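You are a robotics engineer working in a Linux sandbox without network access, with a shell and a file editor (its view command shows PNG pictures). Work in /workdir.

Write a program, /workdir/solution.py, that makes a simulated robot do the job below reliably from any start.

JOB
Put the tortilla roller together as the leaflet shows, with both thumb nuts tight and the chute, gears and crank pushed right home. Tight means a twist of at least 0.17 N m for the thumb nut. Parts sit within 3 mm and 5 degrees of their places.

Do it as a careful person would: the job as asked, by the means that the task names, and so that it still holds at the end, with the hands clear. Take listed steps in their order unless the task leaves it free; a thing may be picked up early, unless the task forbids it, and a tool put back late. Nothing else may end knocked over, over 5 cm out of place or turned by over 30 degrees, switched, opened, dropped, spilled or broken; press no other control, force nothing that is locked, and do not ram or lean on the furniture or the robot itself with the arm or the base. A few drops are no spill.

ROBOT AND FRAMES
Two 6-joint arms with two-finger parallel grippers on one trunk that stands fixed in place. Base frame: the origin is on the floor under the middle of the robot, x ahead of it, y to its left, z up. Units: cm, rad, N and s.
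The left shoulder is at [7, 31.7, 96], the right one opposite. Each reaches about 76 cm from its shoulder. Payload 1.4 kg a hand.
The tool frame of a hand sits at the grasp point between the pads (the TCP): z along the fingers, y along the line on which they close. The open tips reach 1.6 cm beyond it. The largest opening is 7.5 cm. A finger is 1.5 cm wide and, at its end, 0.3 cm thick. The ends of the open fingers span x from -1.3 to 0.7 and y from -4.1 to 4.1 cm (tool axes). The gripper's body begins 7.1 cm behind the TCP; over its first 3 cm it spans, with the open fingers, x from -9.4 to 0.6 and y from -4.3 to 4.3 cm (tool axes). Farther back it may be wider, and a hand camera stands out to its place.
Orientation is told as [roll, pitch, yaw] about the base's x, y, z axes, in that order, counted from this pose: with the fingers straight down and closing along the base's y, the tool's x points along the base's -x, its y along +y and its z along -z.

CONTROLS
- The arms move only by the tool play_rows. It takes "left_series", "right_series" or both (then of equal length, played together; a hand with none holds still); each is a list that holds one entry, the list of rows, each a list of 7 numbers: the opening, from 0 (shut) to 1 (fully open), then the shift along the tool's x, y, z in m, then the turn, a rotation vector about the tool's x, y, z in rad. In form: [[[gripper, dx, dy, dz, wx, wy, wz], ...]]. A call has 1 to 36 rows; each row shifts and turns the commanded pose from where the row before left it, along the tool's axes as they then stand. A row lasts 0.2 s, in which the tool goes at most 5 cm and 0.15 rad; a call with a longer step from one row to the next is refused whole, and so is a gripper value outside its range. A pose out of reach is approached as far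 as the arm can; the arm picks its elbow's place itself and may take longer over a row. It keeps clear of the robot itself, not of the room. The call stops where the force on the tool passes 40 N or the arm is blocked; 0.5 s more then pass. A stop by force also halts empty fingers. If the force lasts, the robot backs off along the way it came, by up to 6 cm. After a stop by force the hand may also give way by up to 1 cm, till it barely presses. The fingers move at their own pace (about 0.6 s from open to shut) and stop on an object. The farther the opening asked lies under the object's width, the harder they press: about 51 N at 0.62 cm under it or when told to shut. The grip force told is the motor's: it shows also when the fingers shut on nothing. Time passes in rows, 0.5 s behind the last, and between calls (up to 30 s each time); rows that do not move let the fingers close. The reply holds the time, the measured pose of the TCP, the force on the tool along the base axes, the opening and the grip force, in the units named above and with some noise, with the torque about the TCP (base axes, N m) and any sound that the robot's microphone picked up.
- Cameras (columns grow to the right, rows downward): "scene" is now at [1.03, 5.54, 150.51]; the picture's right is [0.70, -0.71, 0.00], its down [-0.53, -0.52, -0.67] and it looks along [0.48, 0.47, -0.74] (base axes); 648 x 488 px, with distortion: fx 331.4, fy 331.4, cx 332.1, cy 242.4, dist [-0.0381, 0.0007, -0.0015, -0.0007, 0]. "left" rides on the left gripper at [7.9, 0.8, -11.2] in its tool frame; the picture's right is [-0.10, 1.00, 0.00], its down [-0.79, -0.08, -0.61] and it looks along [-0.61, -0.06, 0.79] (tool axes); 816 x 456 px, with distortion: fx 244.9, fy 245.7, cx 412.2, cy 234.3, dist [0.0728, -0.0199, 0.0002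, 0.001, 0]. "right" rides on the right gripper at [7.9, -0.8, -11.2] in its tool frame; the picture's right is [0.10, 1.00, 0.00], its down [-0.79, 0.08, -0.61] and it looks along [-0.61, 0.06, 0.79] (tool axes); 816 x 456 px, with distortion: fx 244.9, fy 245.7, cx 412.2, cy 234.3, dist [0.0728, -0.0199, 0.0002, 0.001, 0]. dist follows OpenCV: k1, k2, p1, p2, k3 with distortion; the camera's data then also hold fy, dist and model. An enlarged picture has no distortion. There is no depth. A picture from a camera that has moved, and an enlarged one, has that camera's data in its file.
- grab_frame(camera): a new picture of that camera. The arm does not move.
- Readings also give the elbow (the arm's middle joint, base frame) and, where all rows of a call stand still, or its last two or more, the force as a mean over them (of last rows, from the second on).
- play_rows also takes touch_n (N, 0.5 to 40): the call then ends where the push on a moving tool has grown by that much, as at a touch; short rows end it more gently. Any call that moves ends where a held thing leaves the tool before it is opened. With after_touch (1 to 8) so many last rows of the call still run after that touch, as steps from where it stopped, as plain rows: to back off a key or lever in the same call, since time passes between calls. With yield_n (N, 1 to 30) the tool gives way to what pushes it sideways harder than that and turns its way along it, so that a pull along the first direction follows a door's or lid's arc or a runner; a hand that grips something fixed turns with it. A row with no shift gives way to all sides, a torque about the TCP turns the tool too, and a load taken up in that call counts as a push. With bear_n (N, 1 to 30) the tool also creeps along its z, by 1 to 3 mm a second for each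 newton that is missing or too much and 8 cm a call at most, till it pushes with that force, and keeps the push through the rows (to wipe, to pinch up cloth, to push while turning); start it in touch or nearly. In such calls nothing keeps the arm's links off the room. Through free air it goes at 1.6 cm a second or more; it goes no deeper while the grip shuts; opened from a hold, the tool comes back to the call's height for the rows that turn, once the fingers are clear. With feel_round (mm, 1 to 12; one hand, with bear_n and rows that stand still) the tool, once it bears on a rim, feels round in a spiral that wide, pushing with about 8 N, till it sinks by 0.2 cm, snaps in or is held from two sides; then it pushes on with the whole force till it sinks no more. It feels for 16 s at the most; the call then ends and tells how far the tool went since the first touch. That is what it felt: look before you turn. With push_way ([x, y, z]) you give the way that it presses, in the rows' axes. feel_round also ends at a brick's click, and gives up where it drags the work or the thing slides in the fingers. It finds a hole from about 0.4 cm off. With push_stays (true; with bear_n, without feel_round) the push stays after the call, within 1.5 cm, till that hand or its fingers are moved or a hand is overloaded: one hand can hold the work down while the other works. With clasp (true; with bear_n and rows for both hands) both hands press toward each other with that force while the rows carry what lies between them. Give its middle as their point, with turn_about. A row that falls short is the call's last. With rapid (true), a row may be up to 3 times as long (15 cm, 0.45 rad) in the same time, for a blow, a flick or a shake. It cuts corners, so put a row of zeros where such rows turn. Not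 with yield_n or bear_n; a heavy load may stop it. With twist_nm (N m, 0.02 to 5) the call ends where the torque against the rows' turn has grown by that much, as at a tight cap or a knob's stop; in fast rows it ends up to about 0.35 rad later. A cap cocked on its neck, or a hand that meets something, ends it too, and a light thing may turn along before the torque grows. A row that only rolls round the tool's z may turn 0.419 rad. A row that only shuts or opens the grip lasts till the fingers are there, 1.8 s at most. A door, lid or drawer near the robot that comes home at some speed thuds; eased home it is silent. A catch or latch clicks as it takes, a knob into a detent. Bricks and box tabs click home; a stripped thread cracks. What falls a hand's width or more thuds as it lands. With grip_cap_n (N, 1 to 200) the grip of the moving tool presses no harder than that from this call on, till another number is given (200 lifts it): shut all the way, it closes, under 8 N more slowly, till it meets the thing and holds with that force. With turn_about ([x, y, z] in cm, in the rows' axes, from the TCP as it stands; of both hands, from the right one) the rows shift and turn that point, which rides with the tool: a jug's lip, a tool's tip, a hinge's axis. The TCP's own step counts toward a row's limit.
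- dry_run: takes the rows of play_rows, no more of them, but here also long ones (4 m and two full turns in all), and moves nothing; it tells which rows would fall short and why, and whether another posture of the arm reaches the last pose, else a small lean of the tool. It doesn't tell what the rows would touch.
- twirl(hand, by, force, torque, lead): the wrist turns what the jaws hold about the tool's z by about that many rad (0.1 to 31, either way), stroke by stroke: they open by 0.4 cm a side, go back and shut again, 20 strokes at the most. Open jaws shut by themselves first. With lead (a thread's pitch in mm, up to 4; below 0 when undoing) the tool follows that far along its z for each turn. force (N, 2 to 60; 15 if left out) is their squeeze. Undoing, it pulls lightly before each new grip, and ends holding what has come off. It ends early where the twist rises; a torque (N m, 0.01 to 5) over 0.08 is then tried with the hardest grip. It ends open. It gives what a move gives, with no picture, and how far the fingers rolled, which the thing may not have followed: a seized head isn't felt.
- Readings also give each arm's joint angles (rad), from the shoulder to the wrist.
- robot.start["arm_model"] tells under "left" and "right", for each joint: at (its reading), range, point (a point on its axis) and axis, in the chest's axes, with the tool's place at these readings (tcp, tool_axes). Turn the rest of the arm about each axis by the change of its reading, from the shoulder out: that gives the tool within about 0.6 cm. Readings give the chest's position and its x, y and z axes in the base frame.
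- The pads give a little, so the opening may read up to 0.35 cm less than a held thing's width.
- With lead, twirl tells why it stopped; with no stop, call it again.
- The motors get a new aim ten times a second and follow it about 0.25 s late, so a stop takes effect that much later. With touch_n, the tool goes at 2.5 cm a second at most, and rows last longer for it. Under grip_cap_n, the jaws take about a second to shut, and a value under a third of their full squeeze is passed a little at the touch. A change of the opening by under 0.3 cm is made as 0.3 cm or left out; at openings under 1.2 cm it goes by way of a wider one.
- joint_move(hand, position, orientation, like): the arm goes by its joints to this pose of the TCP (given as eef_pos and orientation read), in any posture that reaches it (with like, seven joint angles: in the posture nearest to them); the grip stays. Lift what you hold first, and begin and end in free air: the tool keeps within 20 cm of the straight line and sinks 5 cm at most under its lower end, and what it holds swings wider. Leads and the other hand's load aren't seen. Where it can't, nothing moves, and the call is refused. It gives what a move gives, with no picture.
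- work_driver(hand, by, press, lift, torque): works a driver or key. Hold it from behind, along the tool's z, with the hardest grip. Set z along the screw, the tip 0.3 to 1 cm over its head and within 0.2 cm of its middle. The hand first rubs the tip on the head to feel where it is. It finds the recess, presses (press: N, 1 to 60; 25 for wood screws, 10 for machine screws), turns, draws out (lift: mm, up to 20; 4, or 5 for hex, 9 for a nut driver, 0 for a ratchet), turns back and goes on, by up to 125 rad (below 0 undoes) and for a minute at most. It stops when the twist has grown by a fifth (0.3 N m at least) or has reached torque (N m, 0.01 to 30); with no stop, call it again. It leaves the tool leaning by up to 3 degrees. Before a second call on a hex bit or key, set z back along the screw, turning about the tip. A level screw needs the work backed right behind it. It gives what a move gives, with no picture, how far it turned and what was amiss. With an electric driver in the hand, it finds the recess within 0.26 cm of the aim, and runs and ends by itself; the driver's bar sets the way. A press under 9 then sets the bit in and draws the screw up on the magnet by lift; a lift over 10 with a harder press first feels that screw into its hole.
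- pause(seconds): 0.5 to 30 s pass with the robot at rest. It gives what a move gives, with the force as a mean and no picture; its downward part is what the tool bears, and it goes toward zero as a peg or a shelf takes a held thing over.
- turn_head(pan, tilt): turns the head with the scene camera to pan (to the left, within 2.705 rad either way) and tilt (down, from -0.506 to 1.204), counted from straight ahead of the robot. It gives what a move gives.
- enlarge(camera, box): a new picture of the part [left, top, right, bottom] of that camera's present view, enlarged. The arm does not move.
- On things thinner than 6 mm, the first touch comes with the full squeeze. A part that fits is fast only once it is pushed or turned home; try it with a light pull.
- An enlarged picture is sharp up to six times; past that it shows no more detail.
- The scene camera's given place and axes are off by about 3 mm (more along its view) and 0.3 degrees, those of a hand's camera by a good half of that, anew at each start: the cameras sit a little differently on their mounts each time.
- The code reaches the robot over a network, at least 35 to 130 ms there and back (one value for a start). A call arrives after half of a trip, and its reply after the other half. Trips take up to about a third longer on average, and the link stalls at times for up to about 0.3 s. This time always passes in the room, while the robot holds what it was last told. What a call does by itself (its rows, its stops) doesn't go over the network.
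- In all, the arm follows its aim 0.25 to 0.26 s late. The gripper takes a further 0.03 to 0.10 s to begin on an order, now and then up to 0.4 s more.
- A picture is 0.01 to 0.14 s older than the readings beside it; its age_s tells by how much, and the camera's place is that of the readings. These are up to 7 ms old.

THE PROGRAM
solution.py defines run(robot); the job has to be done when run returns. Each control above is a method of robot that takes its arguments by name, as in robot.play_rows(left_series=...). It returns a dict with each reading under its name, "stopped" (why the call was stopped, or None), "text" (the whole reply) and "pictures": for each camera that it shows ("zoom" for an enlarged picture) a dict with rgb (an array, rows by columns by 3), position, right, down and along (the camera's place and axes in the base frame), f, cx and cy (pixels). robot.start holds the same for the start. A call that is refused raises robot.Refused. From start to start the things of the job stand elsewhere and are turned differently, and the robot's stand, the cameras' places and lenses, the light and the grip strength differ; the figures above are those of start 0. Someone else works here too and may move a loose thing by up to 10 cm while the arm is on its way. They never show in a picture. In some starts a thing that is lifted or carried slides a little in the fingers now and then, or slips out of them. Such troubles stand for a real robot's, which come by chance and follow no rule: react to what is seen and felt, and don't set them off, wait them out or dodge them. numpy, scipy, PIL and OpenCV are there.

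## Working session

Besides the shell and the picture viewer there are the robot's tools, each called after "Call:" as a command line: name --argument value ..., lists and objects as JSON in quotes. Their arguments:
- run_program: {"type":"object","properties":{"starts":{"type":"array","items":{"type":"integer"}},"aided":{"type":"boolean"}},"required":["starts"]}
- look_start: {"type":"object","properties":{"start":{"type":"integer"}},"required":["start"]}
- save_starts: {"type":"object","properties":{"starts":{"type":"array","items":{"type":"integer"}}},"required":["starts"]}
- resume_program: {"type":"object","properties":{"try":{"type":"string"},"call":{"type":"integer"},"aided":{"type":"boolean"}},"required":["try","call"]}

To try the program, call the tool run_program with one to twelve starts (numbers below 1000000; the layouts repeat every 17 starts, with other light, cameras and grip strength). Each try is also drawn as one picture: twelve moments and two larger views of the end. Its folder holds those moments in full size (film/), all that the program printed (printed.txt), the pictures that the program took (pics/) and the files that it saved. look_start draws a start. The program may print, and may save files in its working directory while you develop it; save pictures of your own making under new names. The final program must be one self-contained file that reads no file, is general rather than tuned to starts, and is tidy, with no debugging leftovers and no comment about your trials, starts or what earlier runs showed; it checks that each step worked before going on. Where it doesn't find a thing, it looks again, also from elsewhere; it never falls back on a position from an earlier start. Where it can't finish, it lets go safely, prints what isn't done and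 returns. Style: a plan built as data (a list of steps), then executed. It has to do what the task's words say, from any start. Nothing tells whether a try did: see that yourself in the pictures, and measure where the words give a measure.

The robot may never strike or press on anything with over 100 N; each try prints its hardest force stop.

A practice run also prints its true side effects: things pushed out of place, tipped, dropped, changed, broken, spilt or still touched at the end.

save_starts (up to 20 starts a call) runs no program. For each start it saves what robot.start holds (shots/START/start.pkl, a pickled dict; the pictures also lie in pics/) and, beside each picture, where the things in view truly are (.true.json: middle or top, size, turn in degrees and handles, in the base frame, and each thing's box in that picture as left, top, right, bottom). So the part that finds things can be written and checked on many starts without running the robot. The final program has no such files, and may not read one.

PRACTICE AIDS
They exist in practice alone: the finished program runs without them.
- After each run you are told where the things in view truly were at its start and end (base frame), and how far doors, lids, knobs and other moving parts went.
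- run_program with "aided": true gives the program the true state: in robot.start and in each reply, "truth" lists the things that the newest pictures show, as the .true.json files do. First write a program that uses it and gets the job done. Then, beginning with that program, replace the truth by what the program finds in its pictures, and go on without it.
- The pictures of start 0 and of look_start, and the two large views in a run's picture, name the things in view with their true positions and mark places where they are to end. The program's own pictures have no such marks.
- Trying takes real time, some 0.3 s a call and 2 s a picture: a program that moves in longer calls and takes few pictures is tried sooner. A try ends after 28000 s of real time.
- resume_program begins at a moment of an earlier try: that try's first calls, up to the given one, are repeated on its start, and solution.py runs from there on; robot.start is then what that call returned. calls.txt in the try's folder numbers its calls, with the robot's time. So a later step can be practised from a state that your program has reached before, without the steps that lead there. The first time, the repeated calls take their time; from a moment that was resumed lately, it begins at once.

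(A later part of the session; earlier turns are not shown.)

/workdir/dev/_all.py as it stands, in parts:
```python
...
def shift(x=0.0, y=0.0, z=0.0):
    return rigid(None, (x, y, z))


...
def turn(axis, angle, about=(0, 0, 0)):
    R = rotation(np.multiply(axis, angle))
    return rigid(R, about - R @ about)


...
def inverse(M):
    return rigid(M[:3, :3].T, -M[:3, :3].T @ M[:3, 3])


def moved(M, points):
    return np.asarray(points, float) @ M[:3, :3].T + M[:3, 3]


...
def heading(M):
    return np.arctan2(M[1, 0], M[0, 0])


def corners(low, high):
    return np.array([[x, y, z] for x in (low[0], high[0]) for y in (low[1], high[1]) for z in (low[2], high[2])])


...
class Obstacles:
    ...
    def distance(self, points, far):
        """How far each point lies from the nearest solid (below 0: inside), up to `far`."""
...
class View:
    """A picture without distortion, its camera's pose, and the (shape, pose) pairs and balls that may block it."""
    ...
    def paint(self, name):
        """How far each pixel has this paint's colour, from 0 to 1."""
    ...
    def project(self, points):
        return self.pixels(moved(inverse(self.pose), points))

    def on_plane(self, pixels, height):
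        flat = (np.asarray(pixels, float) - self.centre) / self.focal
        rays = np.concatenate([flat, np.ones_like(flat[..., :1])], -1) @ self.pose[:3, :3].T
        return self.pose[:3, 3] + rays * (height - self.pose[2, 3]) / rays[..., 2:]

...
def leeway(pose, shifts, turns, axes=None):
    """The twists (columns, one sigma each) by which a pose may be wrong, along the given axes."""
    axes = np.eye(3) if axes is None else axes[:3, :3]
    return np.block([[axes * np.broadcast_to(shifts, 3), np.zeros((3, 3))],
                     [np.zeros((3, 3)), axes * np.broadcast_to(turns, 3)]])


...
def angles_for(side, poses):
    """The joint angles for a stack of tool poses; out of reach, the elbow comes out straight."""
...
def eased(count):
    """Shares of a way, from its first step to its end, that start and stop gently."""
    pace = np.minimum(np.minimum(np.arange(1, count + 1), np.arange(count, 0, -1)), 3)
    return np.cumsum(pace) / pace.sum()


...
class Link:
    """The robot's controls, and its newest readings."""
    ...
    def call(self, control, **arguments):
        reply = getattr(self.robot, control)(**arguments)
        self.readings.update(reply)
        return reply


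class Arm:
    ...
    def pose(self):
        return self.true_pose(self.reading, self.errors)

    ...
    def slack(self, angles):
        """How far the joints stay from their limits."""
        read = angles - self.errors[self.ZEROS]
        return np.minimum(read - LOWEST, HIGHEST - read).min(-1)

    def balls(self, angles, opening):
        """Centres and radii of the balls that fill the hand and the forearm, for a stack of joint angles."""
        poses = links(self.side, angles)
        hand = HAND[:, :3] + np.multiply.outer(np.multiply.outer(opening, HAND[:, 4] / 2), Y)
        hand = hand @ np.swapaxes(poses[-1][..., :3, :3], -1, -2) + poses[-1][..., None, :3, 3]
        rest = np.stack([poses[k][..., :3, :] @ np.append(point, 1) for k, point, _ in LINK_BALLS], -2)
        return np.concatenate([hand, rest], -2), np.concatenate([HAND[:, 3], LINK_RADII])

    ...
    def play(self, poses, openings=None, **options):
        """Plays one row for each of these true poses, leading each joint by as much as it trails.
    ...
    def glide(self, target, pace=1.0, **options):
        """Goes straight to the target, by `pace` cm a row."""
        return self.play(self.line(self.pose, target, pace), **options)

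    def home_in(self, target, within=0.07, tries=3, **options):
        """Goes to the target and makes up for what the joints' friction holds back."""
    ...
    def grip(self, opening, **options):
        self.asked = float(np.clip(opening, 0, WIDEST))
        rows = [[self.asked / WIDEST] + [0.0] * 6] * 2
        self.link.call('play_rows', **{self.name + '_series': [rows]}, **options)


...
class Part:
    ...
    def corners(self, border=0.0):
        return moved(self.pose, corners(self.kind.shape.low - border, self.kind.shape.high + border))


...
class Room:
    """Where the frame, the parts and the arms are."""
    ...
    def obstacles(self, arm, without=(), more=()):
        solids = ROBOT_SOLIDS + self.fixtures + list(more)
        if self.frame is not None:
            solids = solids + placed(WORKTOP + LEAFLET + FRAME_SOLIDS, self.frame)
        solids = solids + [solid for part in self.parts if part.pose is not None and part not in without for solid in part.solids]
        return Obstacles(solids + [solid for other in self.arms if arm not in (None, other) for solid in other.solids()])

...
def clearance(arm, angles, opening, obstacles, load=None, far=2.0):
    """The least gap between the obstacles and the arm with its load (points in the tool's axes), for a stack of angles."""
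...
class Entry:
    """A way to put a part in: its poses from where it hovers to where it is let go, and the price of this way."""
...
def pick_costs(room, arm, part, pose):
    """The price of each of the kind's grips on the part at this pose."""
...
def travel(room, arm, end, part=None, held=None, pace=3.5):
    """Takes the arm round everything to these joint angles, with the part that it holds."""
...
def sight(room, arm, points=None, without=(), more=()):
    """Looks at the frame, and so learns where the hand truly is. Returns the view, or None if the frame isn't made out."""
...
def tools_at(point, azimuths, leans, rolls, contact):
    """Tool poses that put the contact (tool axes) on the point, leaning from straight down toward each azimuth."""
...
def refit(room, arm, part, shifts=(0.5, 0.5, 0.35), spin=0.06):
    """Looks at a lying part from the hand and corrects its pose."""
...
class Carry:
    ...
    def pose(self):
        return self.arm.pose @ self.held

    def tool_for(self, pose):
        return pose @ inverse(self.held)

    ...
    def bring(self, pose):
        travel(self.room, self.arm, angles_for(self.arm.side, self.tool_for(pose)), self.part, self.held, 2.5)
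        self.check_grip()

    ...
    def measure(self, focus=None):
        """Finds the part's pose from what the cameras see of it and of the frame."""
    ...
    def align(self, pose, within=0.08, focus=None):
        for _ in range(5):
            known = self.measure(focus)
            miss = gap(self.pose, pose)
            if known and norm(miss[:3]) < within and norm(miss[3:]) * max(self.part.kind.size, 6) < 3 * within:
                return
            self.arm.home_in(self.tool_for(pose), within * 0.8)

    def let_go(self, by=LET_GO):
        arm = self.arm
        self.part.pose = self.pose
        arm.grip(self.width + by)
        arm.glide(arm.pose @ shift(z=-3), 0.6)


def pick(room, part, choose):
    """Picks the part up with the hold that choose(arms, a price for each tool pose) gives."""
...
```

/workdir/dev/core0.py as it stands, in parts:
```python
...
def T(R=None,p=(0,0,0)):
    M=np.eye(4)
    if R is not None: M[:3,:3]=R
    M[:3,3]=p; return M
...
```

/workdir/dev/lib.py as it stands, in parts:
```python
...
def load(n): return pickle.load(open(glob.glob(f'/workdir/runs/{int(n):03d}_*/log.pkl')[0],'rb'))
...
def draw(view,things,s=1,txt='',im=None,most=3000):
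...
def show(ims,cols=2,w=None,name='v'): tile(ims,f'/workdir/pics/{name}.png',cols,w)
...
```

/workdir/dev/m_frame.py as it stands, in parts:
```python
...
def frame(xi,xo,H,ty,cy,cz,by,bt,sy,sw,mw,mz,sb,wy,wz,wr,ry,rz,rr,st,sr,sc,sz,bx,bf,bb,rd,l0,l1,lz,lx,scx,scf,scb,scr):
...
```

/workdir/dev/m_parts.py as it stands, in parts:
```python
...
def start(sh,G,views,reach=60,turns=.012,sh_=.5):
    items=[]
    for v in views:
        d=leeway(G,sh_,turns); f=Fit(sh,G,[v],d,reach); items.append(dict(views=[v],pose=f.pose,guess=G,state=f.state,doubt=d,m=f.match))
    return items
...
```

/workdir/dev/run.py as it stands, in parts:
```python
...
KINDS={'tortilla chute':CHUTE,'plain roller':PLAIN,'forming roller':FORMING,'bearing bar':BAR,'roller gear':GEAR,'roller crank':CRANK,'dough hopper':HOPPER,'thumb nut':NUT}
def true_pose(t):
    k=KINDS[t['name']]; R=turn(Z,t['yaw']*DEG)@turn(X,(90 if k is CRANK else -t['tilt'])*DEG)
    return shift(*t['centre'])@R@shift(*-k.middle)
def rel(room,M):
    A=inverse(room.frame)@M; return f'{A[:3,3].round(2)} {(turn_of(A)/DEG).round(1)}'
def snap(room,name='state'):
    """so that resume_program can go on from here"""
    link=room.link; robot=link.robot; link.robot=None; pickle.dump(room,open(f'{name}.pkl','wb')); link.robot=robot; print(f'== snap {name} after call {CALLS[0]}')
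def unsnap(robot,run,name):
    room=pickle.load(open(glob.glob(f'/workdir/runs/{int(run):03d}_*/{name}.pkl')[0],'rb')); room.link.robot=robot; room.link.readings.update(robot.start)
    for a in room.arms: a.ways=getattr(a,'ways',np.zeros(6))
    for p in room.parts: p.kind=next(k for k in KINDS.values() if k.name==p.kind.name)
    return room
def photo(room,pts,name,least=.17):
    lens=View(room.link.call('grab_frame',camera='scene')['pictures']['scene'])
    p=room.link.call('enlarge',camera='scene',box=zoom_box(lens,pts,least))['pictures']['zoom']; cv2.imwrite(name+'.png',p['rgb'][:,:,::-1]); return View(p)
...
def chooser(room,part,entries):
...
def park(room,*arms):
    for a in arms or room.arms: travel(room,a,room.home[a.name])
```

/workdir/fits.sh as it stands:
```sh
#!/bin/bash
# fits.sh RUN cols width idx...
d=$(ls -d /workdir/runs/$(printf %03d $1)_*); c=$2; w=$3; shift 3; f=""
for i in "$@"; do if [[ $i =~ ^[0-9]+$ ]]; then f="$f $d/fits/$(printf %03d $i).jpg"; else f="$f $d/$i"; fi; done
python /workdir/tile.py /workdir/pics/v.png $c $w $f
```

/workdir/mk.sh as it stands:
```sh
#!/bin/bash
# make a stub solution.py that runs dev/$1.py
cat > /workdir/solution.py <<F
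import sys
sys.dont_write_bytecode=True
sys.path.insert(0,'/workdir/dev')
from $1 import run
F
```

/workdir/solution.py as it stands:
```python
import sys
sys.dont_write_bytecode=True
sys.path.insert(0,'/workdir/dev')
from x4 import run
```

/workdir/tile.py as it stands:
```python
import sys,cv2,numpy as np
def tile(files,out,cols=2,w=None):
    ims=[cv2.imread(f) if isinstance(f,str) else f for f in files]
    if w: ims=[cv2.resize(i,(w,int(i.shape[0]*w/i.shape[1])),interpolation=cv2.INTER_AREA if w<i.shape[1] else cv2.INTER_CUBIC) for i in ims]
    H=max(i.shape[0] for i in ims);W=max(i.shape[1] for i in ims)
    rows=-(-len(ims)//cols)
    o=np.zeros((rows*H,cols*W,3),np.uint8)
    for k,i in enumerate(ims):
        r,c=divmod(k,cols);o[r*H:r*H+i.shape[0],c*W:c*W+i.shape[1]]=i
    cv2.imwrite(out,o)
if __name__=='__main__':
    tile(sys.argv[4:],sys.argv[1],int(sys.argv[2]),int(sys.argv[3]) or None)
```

View /workdir/pics/v.png

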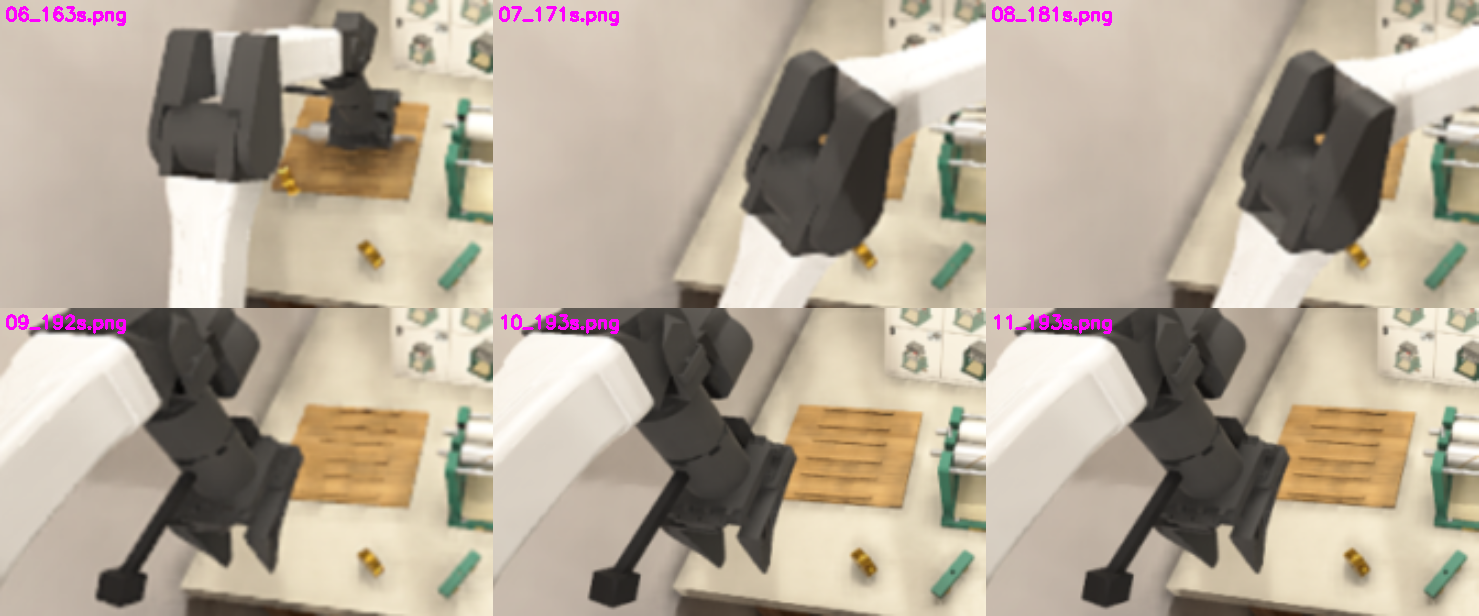

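```bash
cd /workdir; cat > dev/x6.py <<'E'
from run import *
@guarded
def run(robot):
    room=unsnap(robot,14,'rollers'); F=room.frame
    room.parts[5].pose=shift(44.4+.37,46.4-.49,74.8)@turn(Y,np.pi/2)
    for part,x in ((room.parts[4],-STUD_X),(room.parts[3],STUD_X)):
        entries=[Entry([F@shift(x,0,z)@M for z in(13.8,12.8,11.5,10.3)]) for M in BAR.alike]
        VERB[0]=0
        c,e=pick(room,part,chooser(room,part,entries)); a=c.arm
        c.bring(shift(z=1.5)@e.poses[0]); c.align(e.poses[0],.1); c.align(e.poses[1],.06); print(rel(room,c.pose)); VERB[0]=1
        a.glide(c.tool_for(shift(z=-.2)@e.poses[-1]),.3,touch_n=8); print(rel(room,c.pose))
        if c.pose[2,3]>TABLE+10.7:
            r=a.link.call('play_rows',**{a.name+'_series':[[[0.]*7]*3]},bear_n=10,feel_round=4,push_way=list(map(float,-a.pose[2,:3]))); print(r['text'][:600]); print(rel(room,c.pose))
        c.measure(); print(rel(room,c.pose)); c.let_go()
        refit(room,a,part,(.2,.2,.3),.02); print(rel(room,part.pose))
        park(room,a); snap(room,f'bar{x>0:d}')
    photo(room,moved(F,FRAME_BOX*1.4),'end'); snap(room,'bars')
E
./mk.sh x6
```

```text
(no output)
```

Call:
resume_program --try "014_start1" --call 160 --aided true

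```text
start 1: the program ran to its end; ended at 258 s after 51 calls; force stops 0; side effects: none; picture: runs/015_start1/film.png
truly, at the start (base frame, cm): tortilla chute middle [59.4, -10.7, 76.9], turned -92.0 degrees; plain roller middle [64.6, 35.9, 76.8], turned -87.0 degrees; forming roller middle [57.4, 35.1, 76.8], turned -87.0 degrees; bearing bar middle [69.0, 6.9, 75.0], turned -161.0 degrees; bearing bar middle [36.7, 12.9, 75.0], turned -118.0 degrees; roller gear middle [47.0, 42.5, 76.8], turned -55.0 degrees; roller gear middle [36.5, 26.2, 76.0], turned -37.0 degrees; roller crank middle [38.6, -25.3, 75.1], turned -92.0 degrees; dough hopper middle [54.3, -29.0, 77.9], turned -119.0 degrees; thumb nut middle [37.8, 6.0, 74.8], turned -88.0 degrees; thumb nut middle [41.1, -8.3, 74.8], turned 109.0 degrees; drying board middle [57.2, 35.3, 74.7], turned -87.0 degrees
truly, at the end (base frame, cm): tortilla chute middle [53.4, 8.1, 78.1], turned -90.0 degrees; plain roller middle [56.6, 8.2, 83.5], turned -90.0 degrees; forming roller middle [52.4, 7.8, 83.5], turned -90.0 degrees; bearing bar middle [69.0, 6.9, 75.0], turned -161.0 degrees; bearing bar middle [54.5, 15.7, 85.2], turned -91.0 degrees; roller gear middle [44.4, 46.4, 74.8], turned -96.0 degrees; roller gear middle [36.5, 26.2, 76.0], turned -37.0 degrees; roller crank middle [38.6, -25.3, 75.1], turned -92.0 degrees; dough hopper middle [54.3, -29.0, 77.9], turned -119.0 degrees; thumb nut middle [37.8, 6.0, 74.8], turned -88.0 degrees; thumb nut middle [41.1, -8.3, 74.8], turned 109.0 degrees; drying board middle [57.3, 35.3, 74.7], turned -87.0 degrees
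0.01  0.01] [ 0.1 -0.1  0.1] 0.1s
[-7.69  0.02 12.88] [-0.   0.  -0.2]
   call45 left {'touch_n': 8} p=[55.62, 15.87, 88.03] f=[-5.9, 2.6, -2.0] tq=[0.0, -0.07, -0.01] o=1.71 g=58.3 stopped in row 7 (left hand): the force on the tool changed by as much 
[-7.72  0.01 11.69] [-0.1  0.1 -0.2]
   call46 left {'bear_n': 10, 'feel_round': 4, 'push_way': [0.3382276115896595, 0.004990933830310498, 0.9410511002798178]} p=[55.47, 15.66, 86.54] f=[0.6, -0.9, 10.2] tq=[0.07, -0.28, 0.05] o=1.71 g=58.3  
time: 250.7
left_eef_pos: [55.47, 15.66, 86.54]
left_orientation: [0.016, -0.393, -0.073]
left_wrist_force: [0.6, -0.9, 10.2]
left_mean force: [-0.88, 0.68, 8.3]
left_wrist_torque: [0.07, -0.28, 0.05]
left_opening: 1.71
left_gripper_force: 58.3
left_joint angles: [0.297, 0.834, 0.0, 1.108, 0.819, 1.672, 0.208]
left_elbow: [26.6, 23.69, 113.72]
right_eef_pos: [23.68, -29.56, 100.63]
right_orientation: [0.007, -0.007, -0.002]
right_wrist_force: [0.7, 0.9, -1.3]
right_mean force: [0.57, 0.3, 0.29]
right_wrist_torque: [-0.03, 0.04, 0.03]
right_opening: 0.0
right_gripper_force: 39.9
right_joint ang
[-7.52 -0.01 10.17] [ 3.4 -0.3 -1. ]
   fit#24 frame m=0.66 n=532 d=[-0.14 -0.21 -0.14] [ 0.5  0.1 -0. ] 0.1s
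   fit#25 bar m=0.69 n=227 d=[0.01 0.01 0.03] [-0.   3.3 -0. ] 0.0s
[-7.74 -0.   10.4 ] [ 0.3 -0.5 -0.8]
   call48 left {} p=[54.46, 15.66, 86.09] f=[-1.8, 0.2, 4.5] tq=[-0.01, -0.1, 0.03] o=2.49 g=0.0  
   call49 left {} p=[53.12, 15.68, 88.34] f=[2.0, 0.2, -0.6] tq=[0.0, 0.01, -0.01] o=2.49 g=0.1  
   fit#26 bar m=0.71 n=328 d=[0.19 0.19 0.26] [ 0.6 -1.6  0.1] 0.1s
[-7.94  0.22 10.65] [ 1.9  0.1 -0.7]
   call51 left {} p=[23.59, 30.32, 101.22] f=[0.2, 0.1, -0.5] tq=[-0.02, -0.02, 0.01] o=2.49 g=0.1  
== snap bar0 after call 51
Traceback (most recent call last):
  File "/workdir/dev/run.py", line 45, in run
    try: f(robot)
         ~^^^^^^^
  File "/workdir/dev/x6.py", line 9, in run
    c,e=pick(room,part,chooser(room,part,entries)); a=c.arm
        ~~~~^^^^^^^^^^^^^^^^^^^^^^^^^^^^^^^^^^^^^^
  File "/workdir/dev/_all.py", line 1283, in pick
    hold = choose(room.arms, None)
  File "/workdir/dev/run.py", line 67, in choose
    T=inverse(room.frame)@h.entry.poses[-1]@h.grip; print(f'hold {h.arm.name} cost={h.cost:.2f} z={T[:3,2].round(2)} y={T[:3,1].round(2)} p={T[:3,3].round(2)} pickz={(part.pose@h.grip)[:3,2].round(2)} {h.entry.notes} {time.process_time()-t:.1f}s'); return h
                          ^^^^^^^
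AttributeError: 'NoneType' object has no attribute 'entry'
```

```bash
cd /workdir; head -32 runs/015_start1/printed.txt | cut -c1-160; ./fits.sh 15 2 780 2 22 23 26
```

```text
hold left cost=2.05 z=[-0.    0.34 -0.94] y=[-1.  0.  0.] p=[-7.7   1.03 13.22] pickz=[ 0.3  -0.16 -0.94] {} 0.0s
   fit#1 bar m=0.89 n=401 d=[ 0.36 -0.62  0.02] [-1.2 -0.3  0.2] 0.1s
hold left cost=2.27 z=[-0.    0.34 -0.94] y=[-1.  0.  0.] p=[-7.7   1.03 13.22] pickz=[ 0.31 -0.18 -0.93] {} 0.0s
   fit#2 bar m=0.88 n=400 d=[-0.11 -0.02 -0.01] [ 0.4 -0.  -0.1] 0.1s
   fit#3 bar m=0.81 n=292 d=[ 0.05 -0.02  0.08] [ 0.2 -0.4 -0.1] 0.1s
   fit#4 frame m=0.79 n=539 d=[ 0.05 -0.05 -0.52] [-0.6 -0.4 -0.4] 0.1s
   fit#5 bar m=0.80 n=233 d=[ 0.01 -0.02 -0.02] [ 0.4  0.1 -0.2] 0.0s
   fit#6 frame m=0.72 n=543 d=[ 0.09 -0.12  0.03] [-0.4 -0.5 -0.2] 0.1s
   fit#7 bar m=0.80 n=238 d=[-0.01 -0.   -0.  ] [ 0.   0.1 -0. ] 0.0s
   fit#8 frame m=0.77 n=534 d=[-0.01 -0.03 -0.13] [-0.2 -0.2 -0. ] 0.0s
   fit#9 bar m=0.78 n=236 d=[-0.02 -0.01  0.02] [-0.2 -0.  -0.2] 0.1s
   fit#10 frame m=0.81 n=580 d=[-0.06  0.13 -0.05] [0.3 0.  0.2] 0.1s
   fit#11 bar m=0.77 n=222 d=[-0.1   0.05  0.08] [-0.8  0.7  0.2] 0.0s
   fit#12 frame m=0.81 n=541 d=[ 0.08 -0.    0.1 ] [ 0.2 -0.3  0.1] 0.1s
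   fit#13 bar m=0.79 n=224 d=[ 0.11 -0.04 -0.09] [ 0.4 -0.6  0. ] 0.0s
   fit#14 frame m=0.81 n=538 d=[ 0.02 -0.05 -0.02] [-0.2 -0.1 -0. ] 0.1s
   fit#15 bar m=0.80 n=237 d=[ 0.01 -0.01 -0.  ] [-0.3 -0.2 -0.1] 0.0s
   fit#16 frame m=0.80 n=529 d=[ 0.   -0.01 -0.16] [0.1 0.  0. ] 0.1s
   fit#17 bar m=0.78 n=227 d=[-0.    0.01 -0.01] [ 0.1 -0.   0.1] 0.0s
   fit#18 frame m=0.78 n=539 d=[ 0.04 -0.13  0.02] [-0.5 -0.2 -0.2] 0.1s
   fit#19 bar m=0.81 n=225 d=[-0.01 -0.    0.01] [ 0.1  0.2 -0. ] 0.0s
   fit#20 frame m=0.80 n=538 d=[-0.07 -0.06 -0.14] [-0.1 -0.  -0.2] 0.1s
   fit#21 bar m=0.80 n=216 d=[-0.01  0.01  0.01] [0.1 0.  0.1] 0.0s
   fit#22 frame m=0.79 n=537 d=[-0.01 -0.01 -0.06] [-0.  -0.1 -0. ] 0.0s
   fit#23 bar m=0.82 n=206 d=[-0.    0.01  0.01] [ 0.1 -0.1  0.1] 0.1s
[-7.69  0.02 12.88] [-0.   0.  -0.2]
   call45 left {'touch_n': 8} p=[55.62, 15.87, 88.03] f=[-5.9, 2.6, -2.0] tq=[0.0, -0.07, -0.01] o=1.71 g=58.3 stopped in row 7 (left hand): the force on the to
[-7.72  0.01 11.69] [-0.1  0.1 -0.2]
   call46 left {'bear_n': 10, 'feel_round': 4, 'push_way': [0.3382276115896595, 0.004990933830310498, 0.9410511002798178]} p=[55.47, 15.66, 86.54] f=[0.6, -0.9,
time: 250.7
left_eef_pos: [55.47, 15.66, 86.54]
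left_orientation: [0.016, -0.393, -0.073]
```

View /workdir/pics/v.png

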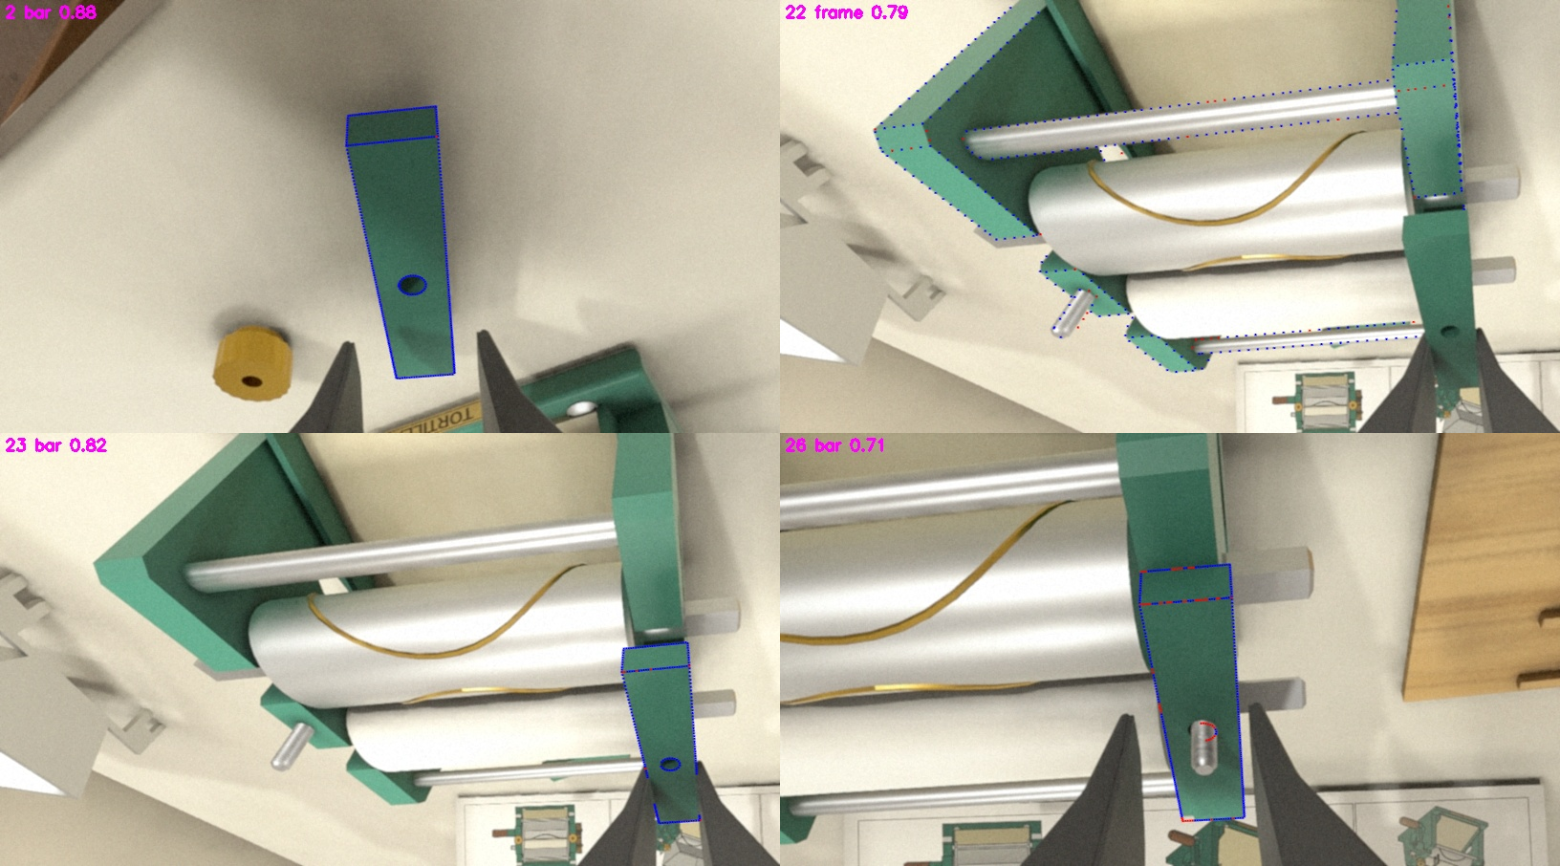

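```bash
cd /workdir/dev; cat > t6.py <<'E'
from run import *
class R: start={}
room=unsnap(R,15,'bar0'); part=room.parts[3]; print(rel(room,part.pose))
for a in room.arms:
  print(a.name,a.errors[6:12])
  for yy in (-3,0,3):
    pt=moved(part.pose,(0,yy,1.2))
    tools,turns=tools_at(pt,np.arange(-180,180,10)*DEG,np.arange(0,80,5)*DEG,np.arange(-180,180,10)*DEG,np.array([0,0,1.3]))
    q=angles_for(a.side,tools); ok=a.slack(q)>.04
    g=clearance(a,q[ok],3.0,room.obstacles(a,[part])); t=turns[ok][g>.1]; T=tools[ok][g>.1]
    y=T[:,:3,1]@part.pose[:3,:3]
    mis=np.arctan(y[:,1]/y[:,0])/DEG; inc=np.arcsin(y[:,2])/DEG
    o=np.argsort(np.hypot(mis,inc))[:4]
    print(yy,ok.sum(),len(t),[(tuple((t[k]/DEG).round().tolist()),round(mis[k]),round(inc[k])) for k in o])
E
python t6.py
```

```text
[ 0.68 14.13  0.  ] [  0.    0.  -71.1]
left [-0.002 -0.013  0.022 -0.024  0.008 -0.059]
-3 1810 0 []
0 1447 0 []
3 1117 0 []
right [-0.002  0.002 -0.004  0.013  0.003  0.007]
-3 372 0 []
0 467 0 []
3 559 0 []
```

```bash
cd /workdir/dev; sed -i 's/^class R: start={}/class R: start={}\nlib.LEAFLET[:]=[box((-32, 0, 0), (32, 20, 32), shift(0, 21.5, 0) @ turn(X, -20 * DEG))]/' t6.py; python t6.py; cat >> t6.py <<'E'
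a=room.arms[0]; pt=moved(part.pose,(0,0,1.2))
tools,turns=tools_at(pt,np.arange(-180,180,10)*DEG,np.arange(0,80,5)*DEG,np.arange(-180,180,10)*DEG,np.array([0,0,1.3]))
q=angles_for(a.side,tools); ok=a.slack(q)>.04; g=clearance(a,q[ok],3.0,room.obstacles(a,[part]))
for k in np.argsort(-g)[:8]:
    c,r=a.balls(q[ok][k],3.0); d=room.obstacles(a,[part]).distance(c,9.)-r; j=np.argmin(d)
    print((turns[ok][k]/DEG).round(),g[k].round(2),j,len(HAND),moved(inverse(room.frame),c[j]),r[j])
E
python t6.py | tail -8
```

```text
[ 0.68 14.13  0.  ] [  0.    0.  -71.1]
left [-0.002 -0.013  0.022 -0.024  0.008 -0.059]
-3 1810 0 []
0 1447 0 []
3 1117 0 []
right [-0.002  0.002 -0.004  0.013  0.003  0.007]
-3 372 0 []
0 467 0 []
3 559 0 []
[-50. -45. -30.] -0.45 98 110 [-3.139  6.928  7.224] 1.6
[-60. -55. -10.] -0.47 102 110 [-6.201  9.28  12.41 ] 3.5
[-60. -50. -30.] -0.75 90 110 [-1.029  6.659  9.927] 1.6
[-50. -45. 130.] -0.79 97 110 [-7.138  8.003  4.846] 1.6
[-50. -40. 140.] -0.92 102 110 [-9.703  9.163  9.202] 3.5
[-50. -50. 120.] -0.92 105 110 [-0.431  3.6   13.133] 2.8
[-50. -50. 130.] -0.97 97 110 [-7.352  7.823  3.966] 1.6
[-40. -40. -40.] -0.99 108 110 [-8.549  7.155  9.878] 1.6
```

```bash
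cd /workdir/dev; cat > t7.py <<'E'
from run import *
out={}
ims=[]
for k in range(17):
    S=pickle.load(open(f'/workdir/shots/{k}/start.pkl','rb')); v=View(S['pictures']['scene'])
    g=(v.paint('green')>.5).astype(np.uint8); n,lab,st,cen=cv2.connectedComponentsWithStats(cv2.dilate(g,np.ones((5,5))))
    best=None
    for j in np.argsort(-st[1:,4])[:3]+1:
        p=v.on_plane(cen[j],TABLE+5)
        for yaw in range(-130,-20,10):
            G=shift(p[0],p[1],TABLE)@turn(Z,yaw*DEG)
            f=Fit(FRAME,G,[v],leeway(G,(4,4,.1),(.002,.002,.08)),most=250)
            s=f.match*min(f.count,200)
            if best is None or s>best[0]: best=(s,f)
    f=best[1]; out[k]=f.pose; print(k,f.pose[:3,3].round(1),round(heading(f.pose)/DEG,1),round(f.match,2),f.count)
    im=draw(v,[(FRAME,f.pose)],s=2,txt=str(k)); c=(v.project(moved(f.pose,(0,0,5)))*2).astype(int); im=cv2.copyMakeBorder(im,200,200,200,200,0); ims.append(im[c[1]+50:c[1]+350,c[0]+0:c[0]+400])
pickle.dump(out,open('/workdir/dev/frames.pkl','wb')); show(ims,5,310)
E
python t7.py
```

```text
0 [43.  40.8 73.9] -44.7 0.79 201
1 [55.1  7.8 74. ] -90.1 0.63 192
2 [54.2  8.1 74. ] -91.4 0.47 203
3 [54.7 -1.8 73.9] -90.0 0.75 204
4 [54.8  8.1 74. ] -90.3 0.75 194
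5 [55.   8.1 73.9] -90.0 0.7 207
6 [54.3  3.1 73.9] -91.5 0.62 206
7 [54.7  3.5 74. ] -90.0 0.79 205
8 [54.4  8.3 73.9] -90.2 0.75 193
9 [54.2  8.2 73.8] -89.7 0.72 204
10 [54.3  8.6 73.9] -89.7 0.62 206
11 [54.2  7.7 74. ] -90.4 0.75 204
12 [59.7 18.4 73.9] -89.9 0.79 206
13 [53.9 -2.5 73.9] -90.6 0.62 207
14 [54.8  8.6 74. ] -90.4 0.82 203
15 [54.5  7.8 73.9] -90.1 0.8 194
16 [54.9  8.  74. ] -90.3 0.77 201
```

View /workdir/pics/v.png

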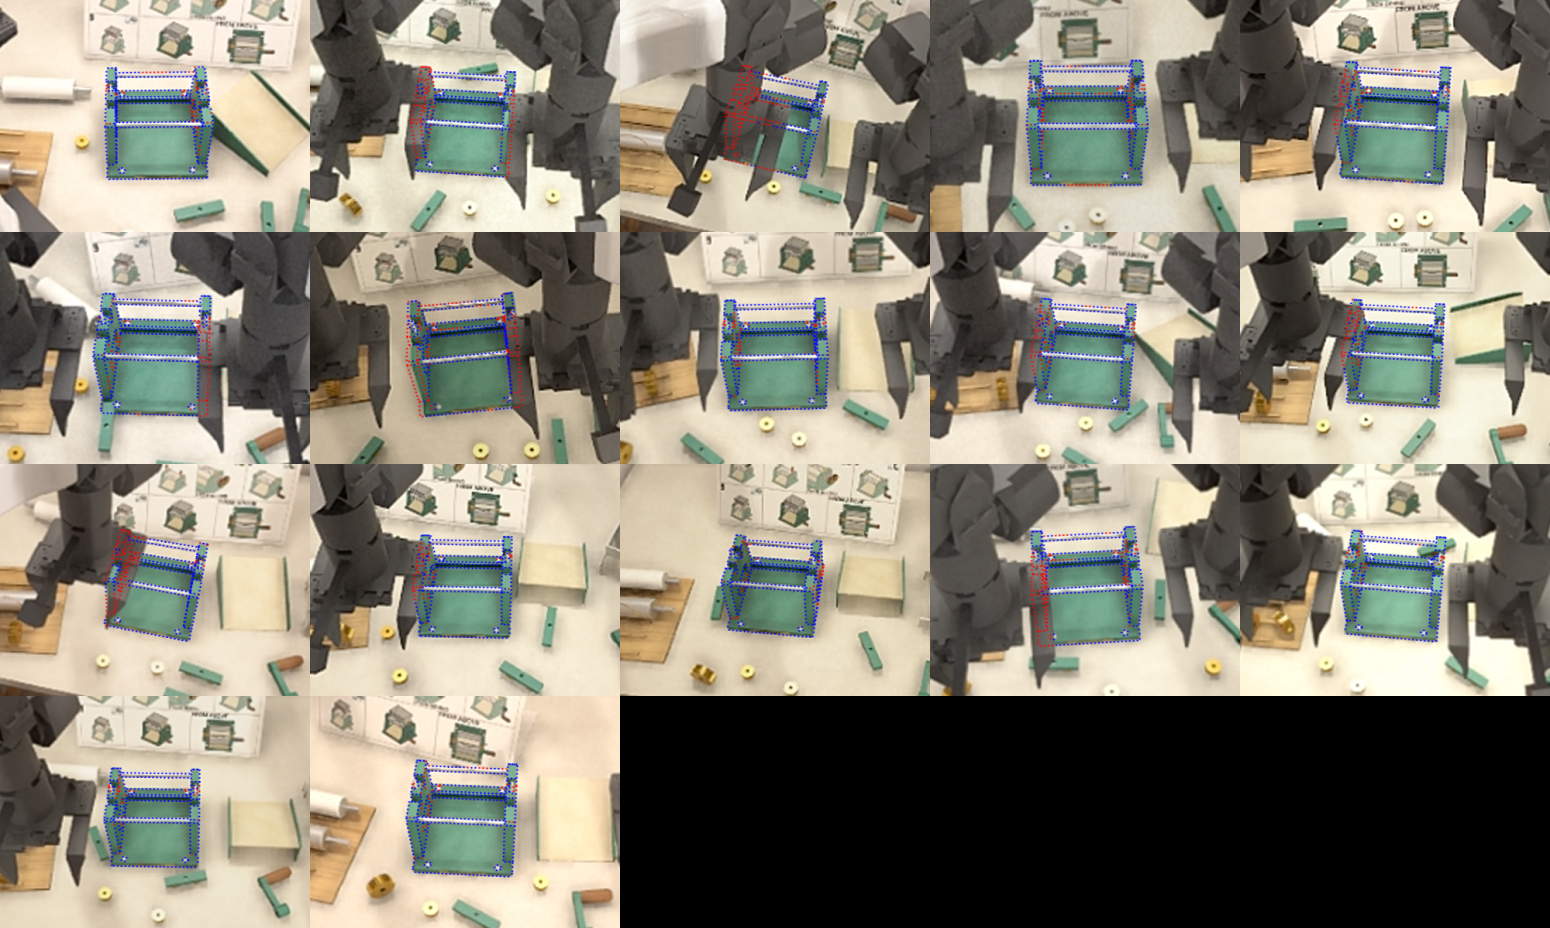

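```bash
cd /workdir/dev; cat >> run.py <<'E'
def layout(k):
    """an offline room with the true places of layout k"""
    class R: start=pickle.load(open(f'/workdir/shots/{k}/start.pkl','rb'))
    room=Room(Link(R)); room.frame=pickle.load(open('/workdir/dev/frames.pkl','rb'))[k].copy(); room.frame[2,3]=74
    things={}
    for f in glob.glob(f'/workdir/shots/{k}/pics/*.true.json'):
        for t in json.load(open(f))['things']: things[t['name'],tuple(t['centre'])]=t
    room.things=list(things.values()); order=list(KINDS)
    room.parts=[Part(KINDS[t['name']],true_pose(t)) for t in sorted((t for t in room.things if t['name'] in KINDS),key=lambda t:order.index(t['name']))]
    for a in room.arms:
        room.link.readings[a.name+'_eef_pos']=[24,30*a.side,108]; room.link.readings[a.name+'_orientation']=[0,0,0]
    return room
E
cat > t8.py <<'E'
from run import *
lib.LEAFLET[:]=[box((-32, 0, 0), (32, 20, 32), shift(0, 21.5, 0) @ turn(X, -20 * DEG))]
for k in range(17):
    room=layout(k); s=f'{k} n={len(room.parts)} '
    for p in list(room.parts):
        c=[pick_costs(room,a,p,p.pose) for a in room.arms]; n=[int(np.isfinite(x).sum()) for x in c]
        A=inverse(room.frame)@p.pose
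        if min(x.min() for x in c)>2.5: s+=f'{p.kind.name}{A[:2,3].round()} {heading(A)/DEG:.0f} {n} {min(x.min() for x in c):.1f} | '
        room.parts.remove(p)
    print(s,[ (t['name'][-7:],moved(inverse(room.frame),t['centre']).round(),t['yaw']) for t in room.things if 'leaf' in t['name']])
E
python t8.py
```

```text
0 n=11  []
1 n=11 bar[ 1. 14.] -71 [0, 0] inf |  []
2 n=11  []
3 n=11  []
4 n=11  []
5 n=11  []
6 n=11  []
7 n=11 plain roller[-37.  21.] -159 [0, 0] inf |  []
8 n=11 plain roller[-19.  17.] 173 [0, 0] inf |  []
9 n=11  []
10 n=11 plain roller[-24.  16.] -12 [0, 0] inf |  []
11 n=11  []
12 n=11 bar[-11.  -4.] -175 [0, 0] inf |  []
13 n=11 plain roller[-18.  17.] -8 [0, 0] inf | bar[12. -2.] -8 [0, 0] inf |  []
14 n=11 plain roller[-16.  11.] 138 [0, 0] inf | bar[ 8. 11.] -62 [0, 0] inf |  []
15 n=11 bar[-11.  -5.] -155 [0, 0] inf |  []
16 n=11  []
```

```bash
cd /workdir; cat >> dev/run.py <<'E'
def resight(room,a): 
    return sight(room,a)
E
cat > dev/x7.py <<'E'
from run import *
def stroke_plan(room,arm,part,point,contact):
    az=np.arange(180,-180,-5)*DEG+np.arctan2(point[1]-30*arm.side,point[0]-6); best=None; obs=room.obstacles(arm,[part])
    for lean in np.arange(-55,56,5)*DEG:
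      for roll in (0,np.pi):
        if lean<0: continue
        tools=tools_at(point,az,[lean],[roll],contact)[0]; q=angles_for(arm.side,tools)
        ok=(arm.slack(q)>.08)&(clearance(arm,q,3.3,obs)>.15)
        n=0
        for k,o in enumerate(ok):
            n=n+1 if o else 0
            if n and (best is None or n-lean*6>best[0]): best=(n-lean*6,lean,roll,az[k-n+1:k+1])
    return best
@guarded
def run(robot):
    room=unsnap(robot,15,'bar0'); F=room.frame; x=-STUD_X
    room.parts[4].pose=F@shift(x,0,10.3); part=room.parts[9]
    entries=[Entry([F@shift(x,0,z)@M for z in(15,13.9,13.0)]) for M in NUT.alike]
    c,e=pick(room,part,chooser(room,part,entries)); a=c.arm
    c.bring(shift(z=1)@e.poses[0]); c.align(e.poses[0],.1); c.align(e.poses[1],.06); print(rel(room,c.pose)); snap(room,'over'); VERB[0]=1
    down=lambda: list(map(float,-a.pose[2,:3]))
    r=a.link.call('play_rows',**{a.name+'_series':[[[0.]*7]*10]},bear_n=4,push_way=down()); print(rel(room,c.pose))
    c.measure(); print(rel(room,c.pose))
    p=c.pose[:3,3]; T=a.pose
    a.play([turn(Z,-k*.1,p)@T for k in range(1,6)]); print(rel(room,c.pose)); c.measure(); print(rel(room,c.pose))
    part.pose=c.pose; a.grip(3.3); z=c.pose[2,3]-TABLE
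    contact=np.array([-.1,0,1.1])
    _,lean,roll,az=stroke_plan(room,a,part,moved(F,(x,0,12.3+1.25)),contact); print('stroke',lean/DEG,roll,az[[0,-1]]/DEG)
    a.glide(shift(z=2.5)@a.pose); 
    v=sight(room,a,np.vstack([part.corners(1),moved(F,FRAME_BOX)])); 
    refit(room,a,part,(.1,.1,.3),.02); print('nut',rel(room,part.pose)); z=part.pose[2,3]-TABLE
    snap(room,'on')
    tools=lambda z,az: tools_at(moved(F,(x,0,z+1.25)),az,[lean],[roll],contact)[0]
    travel(room,a,angles_for(a.side,tools(z+2.5,az[:1])[0])); sight(room,a); a.home_in(tools(z,az[:1])[0])
    n=int(abs(az[-1]-az[0])/.13)+3; way=az[0]+(az[-1]-az[0])*eased(n); back=az[-1]+(az[0]-az[-1])*eased(n)
    for k in range(6):
        a.grip(0); st=a.play(list(tools(z,way)),twist_nm=.25); a.grip(3.3); print(k,rel(room,a.pose)[:22])
        sight(room,a); refit(room,a,part,(.05,.05,.2),.02); print('nut',rel(room,part.pose)); z=part.pose[2,3]-TABLE
        if st: break
        a.play(list(tools(z,back))); a.home_in(tools(z,az[:1])[0],.1)
    snap(room,'six')
E
./mk.sh x7
```

```text
(no output)
```

Call:
resume_program --try "015_start1" --call 211 --aided true

```text
start 1: the program ran to its end; ended at 401 s after 93 calls; force stops 0; side effects: none; picture: runs/016_start1/film.png
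truly, at the start (base frame, cm): tortilla chute middle [59.4, -10.7, 76.9], turned -92.0 degrees; plain roller middle [64.6, 35.9, 76.8], turned -87.0 degrees; forming roller middle [57.4, 35.1, 76.8], turned -87.0 degrees; bearing bar middle [69.0, 6.9, 75.0], turned -161.0 degrees; bearing bar middle [36.7, 12.9, 75.0], turned -118.0 degrees; roller gear middle [47.0, 42.5, 76.8], turned -55.0 degrees; roller gear middle [36.5, 26.2, 76.0], turned -37.0 degrees; roller crank middle [38.6, -25.3, 75.1], turned -92.0 degrees; dough hopper middle [54.3, -29.0, 77.9], turned -119.0 degrees; thumb nut middle [37.8, 6.0, 74.8], turned -88.0 degrees; thumb nut middle [41.1, -8.3, 74.8], turned 109.0 degrees; drying board middle [57.2, 35.3, 74.7], turned -87.0 degrees
truly, at the end (base frame, cm): tortilla chute middle [53.4, 8.1, 78.1], turned -90.0 degrees; plain roller middle [56.6, 8.2, 83.5], turned -90.0 degrees; forming roller middle [52.4, 7.8, 83.5], turned -90.0 degrees; bearing bar middle [69.0, 6.9, 75.0], turned -161.0 degrees; bearing bar middle [54.5, 15.7, 85.2], turned -91.0 degrees; roller gear middle [44.4, 46.4, 74.8], turned -96.0 degrees; roller gear middle [36.5, 26.2, 76.0], turned -37.0 degrees; roller crank middle [38.6, -25.3, 75.1], turned -92.0 degrees; dough hopper middle [54.3, -29.0, 77.9], turned -119.0 degrees; thumb nut middle [54.5, 15.8, 87.3], turned -30.0 degrees; thumb nut middle [41.1, -8.3, 74.8], turned 109.0 degrees; drying board middle [57.3, 35.3, 74.7], turned -87.0 degrees; tortilla roller leaflet middle [85.2, 12.1, 87.3], turned -93.0 degrees
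.25 g=0.0  
   call70 left {} p=[54.1, 15.13, 88.84] f=[0.5, -1.1, 0.1] tq=[0.0, 0.04, 0.0] o=3.25 g=0.1  
   call71 left {} p=[54.14, 15.24, 88.66] f=[6.4, -3.7, 0.5] tq=[0.01, 0.01, 0.0] o=3.25 g=0.0  
   call72 left {} p=[54.01, 15.04, 88.75] f=[3.4, -0.8, -0.4] tq=[0.01, 0.03, -0.02] o=3.25 g=0.1  
   call73 left {} p=[54.01, 15.04, 88.78] f=[-1.6, 2.0, -0.3] tq=[-0.01, 0.03, -0.01] o=2.26 g=57.9  
   call74 left {'twist_nm': 0.25} p=[54.76, 16.4, 88.47] f=[-2.1, -1.2, 0.3] tq=[0.22, 0.27, 0.05] o=2.23 g=57.8  
   call75 left {} p=[54.76, 16.34, 88.6] f=[6.7, -0.8, 0.7] tq=[0.04, 0.09, 0.05] o=3.33 g=0.1  
3 [-8.45  0.01 14.94] [ 
   fit#33 frame m=0.76 n=526 d=[-0.12 -0.16  0.09] [-0.3  0.5 -0.1] 0.1s
   fit#34 nut m=0.60 n=404 d=[ 0.01  0.04 -0.02] [-0.2 -0.2 -3.8] 0.1s
nut [-8.    0.07 12.83] [  0.8  -1.5 -74.1]
   call78 left {} p=[53.99, 14.9, 88.79] f=[-2.3, 1.9, -0.8] tq=[-0.03, 0.03, 0.0] o=3.33 g=0.1  
   call79 left {} p=[53.97, 14.97, 88.73] f=[-0.9, -0.1, -0.2] tq=[-0.02, 0.01, -0.03] o=3.33 g=0.0  
   call80 left {} p=[54.02, 15.0, 88.69] f=[-2.8, 1.3, -0.9] tq=[-0.04, -0.02, 0.01] o=2.29 g=57.7  
   call81 left {'twist_nm': 0.25} p=[54.8, 16.4, 88.51] f=[8.9, -0.5, 0.8] tq=[-0.1, 0.3, 0.01] o=2.29 g=58.0  
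   call82 left {} p=[54.9, 16.32, 88.8] f=[-1.6, -0.9, -0.5] tq=[0.06, -0.01, 0.02] o=3.28 g=0.1  
4 [-8.47  0.16 15.14] [ 
   fit#35 frame m=0.75 n=530 d=[-0.13 -0.12  0.  ] [-0.3  0.5 -0.2] 0.1s
   fit#36 nut m=0.63 n=407 d=[ 0.    0.01 -0.04] [ 0.1 -0.1  2.2] 0.1s
nut [-8.01  0.08 12.79] [  0.8  -1.4 -71.9]
   call85 left {} p=[54.01, 14.83, 88.65] f=[-5.5, 3.4, -0.7] tq=[-0.03, 0.01, 0.01] o=3.28 g=0.1  
   call86 left {} p=[54.04, 15.2, 88.62] f=[7.4, -3.0, 1.1] tq=[-0.01, 0.02, 0.01] o=3.28 g=0.0  
   call87 left {} p=[54.06, 15.19, 88.73] f=[-2.7, 1.4, 0.1] tq=[0.01, 0.0, 0.02] o=2.26 g=57.8  
   call88 left {'twist_nm': 0.25} p=[54.78, 16.4, 88.42] f=[-3.8, 1.8, -0.4] tq=[-0.05, 0.2, 0.0] o=2.26 g=58.1  
   call89 left {} p=[54.81, 16.35, 88.39] f=[1.9, -0.2, 0.2] tq=[0.04, 0.0, 0.05] o=3.36 g=0.0  
5 [-8.48  0.06 14.73] [ 
   fit#37 frame m=0.73 n=525 d=[-0.14 -0.18  0.06] [-0.3  0.5 -0.2] 0.1s
   fit#38 nut m=0.58 n=405 d=[-0.01  0.02 -0.05] [ 0.3  0.1 -0.7] 0.1s
nut [-8.03  0.06 12.74] [  0.5  -1.2 -72.6]
   call92 left {} p=[54.07, 14.91, 88.86] f=[-3.4, 1.4, 0.3] tq=[-0.02, 0.03, -0.01] o=3.36 g=0.0  
   call93 left {} p=[54.04, 14.93, 88.7] f=[2.6, -1.4, 1.5] tq=[-0.01, 0.0, -0.06] o=3.36 g=0.0  
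== snap six after call 93
```

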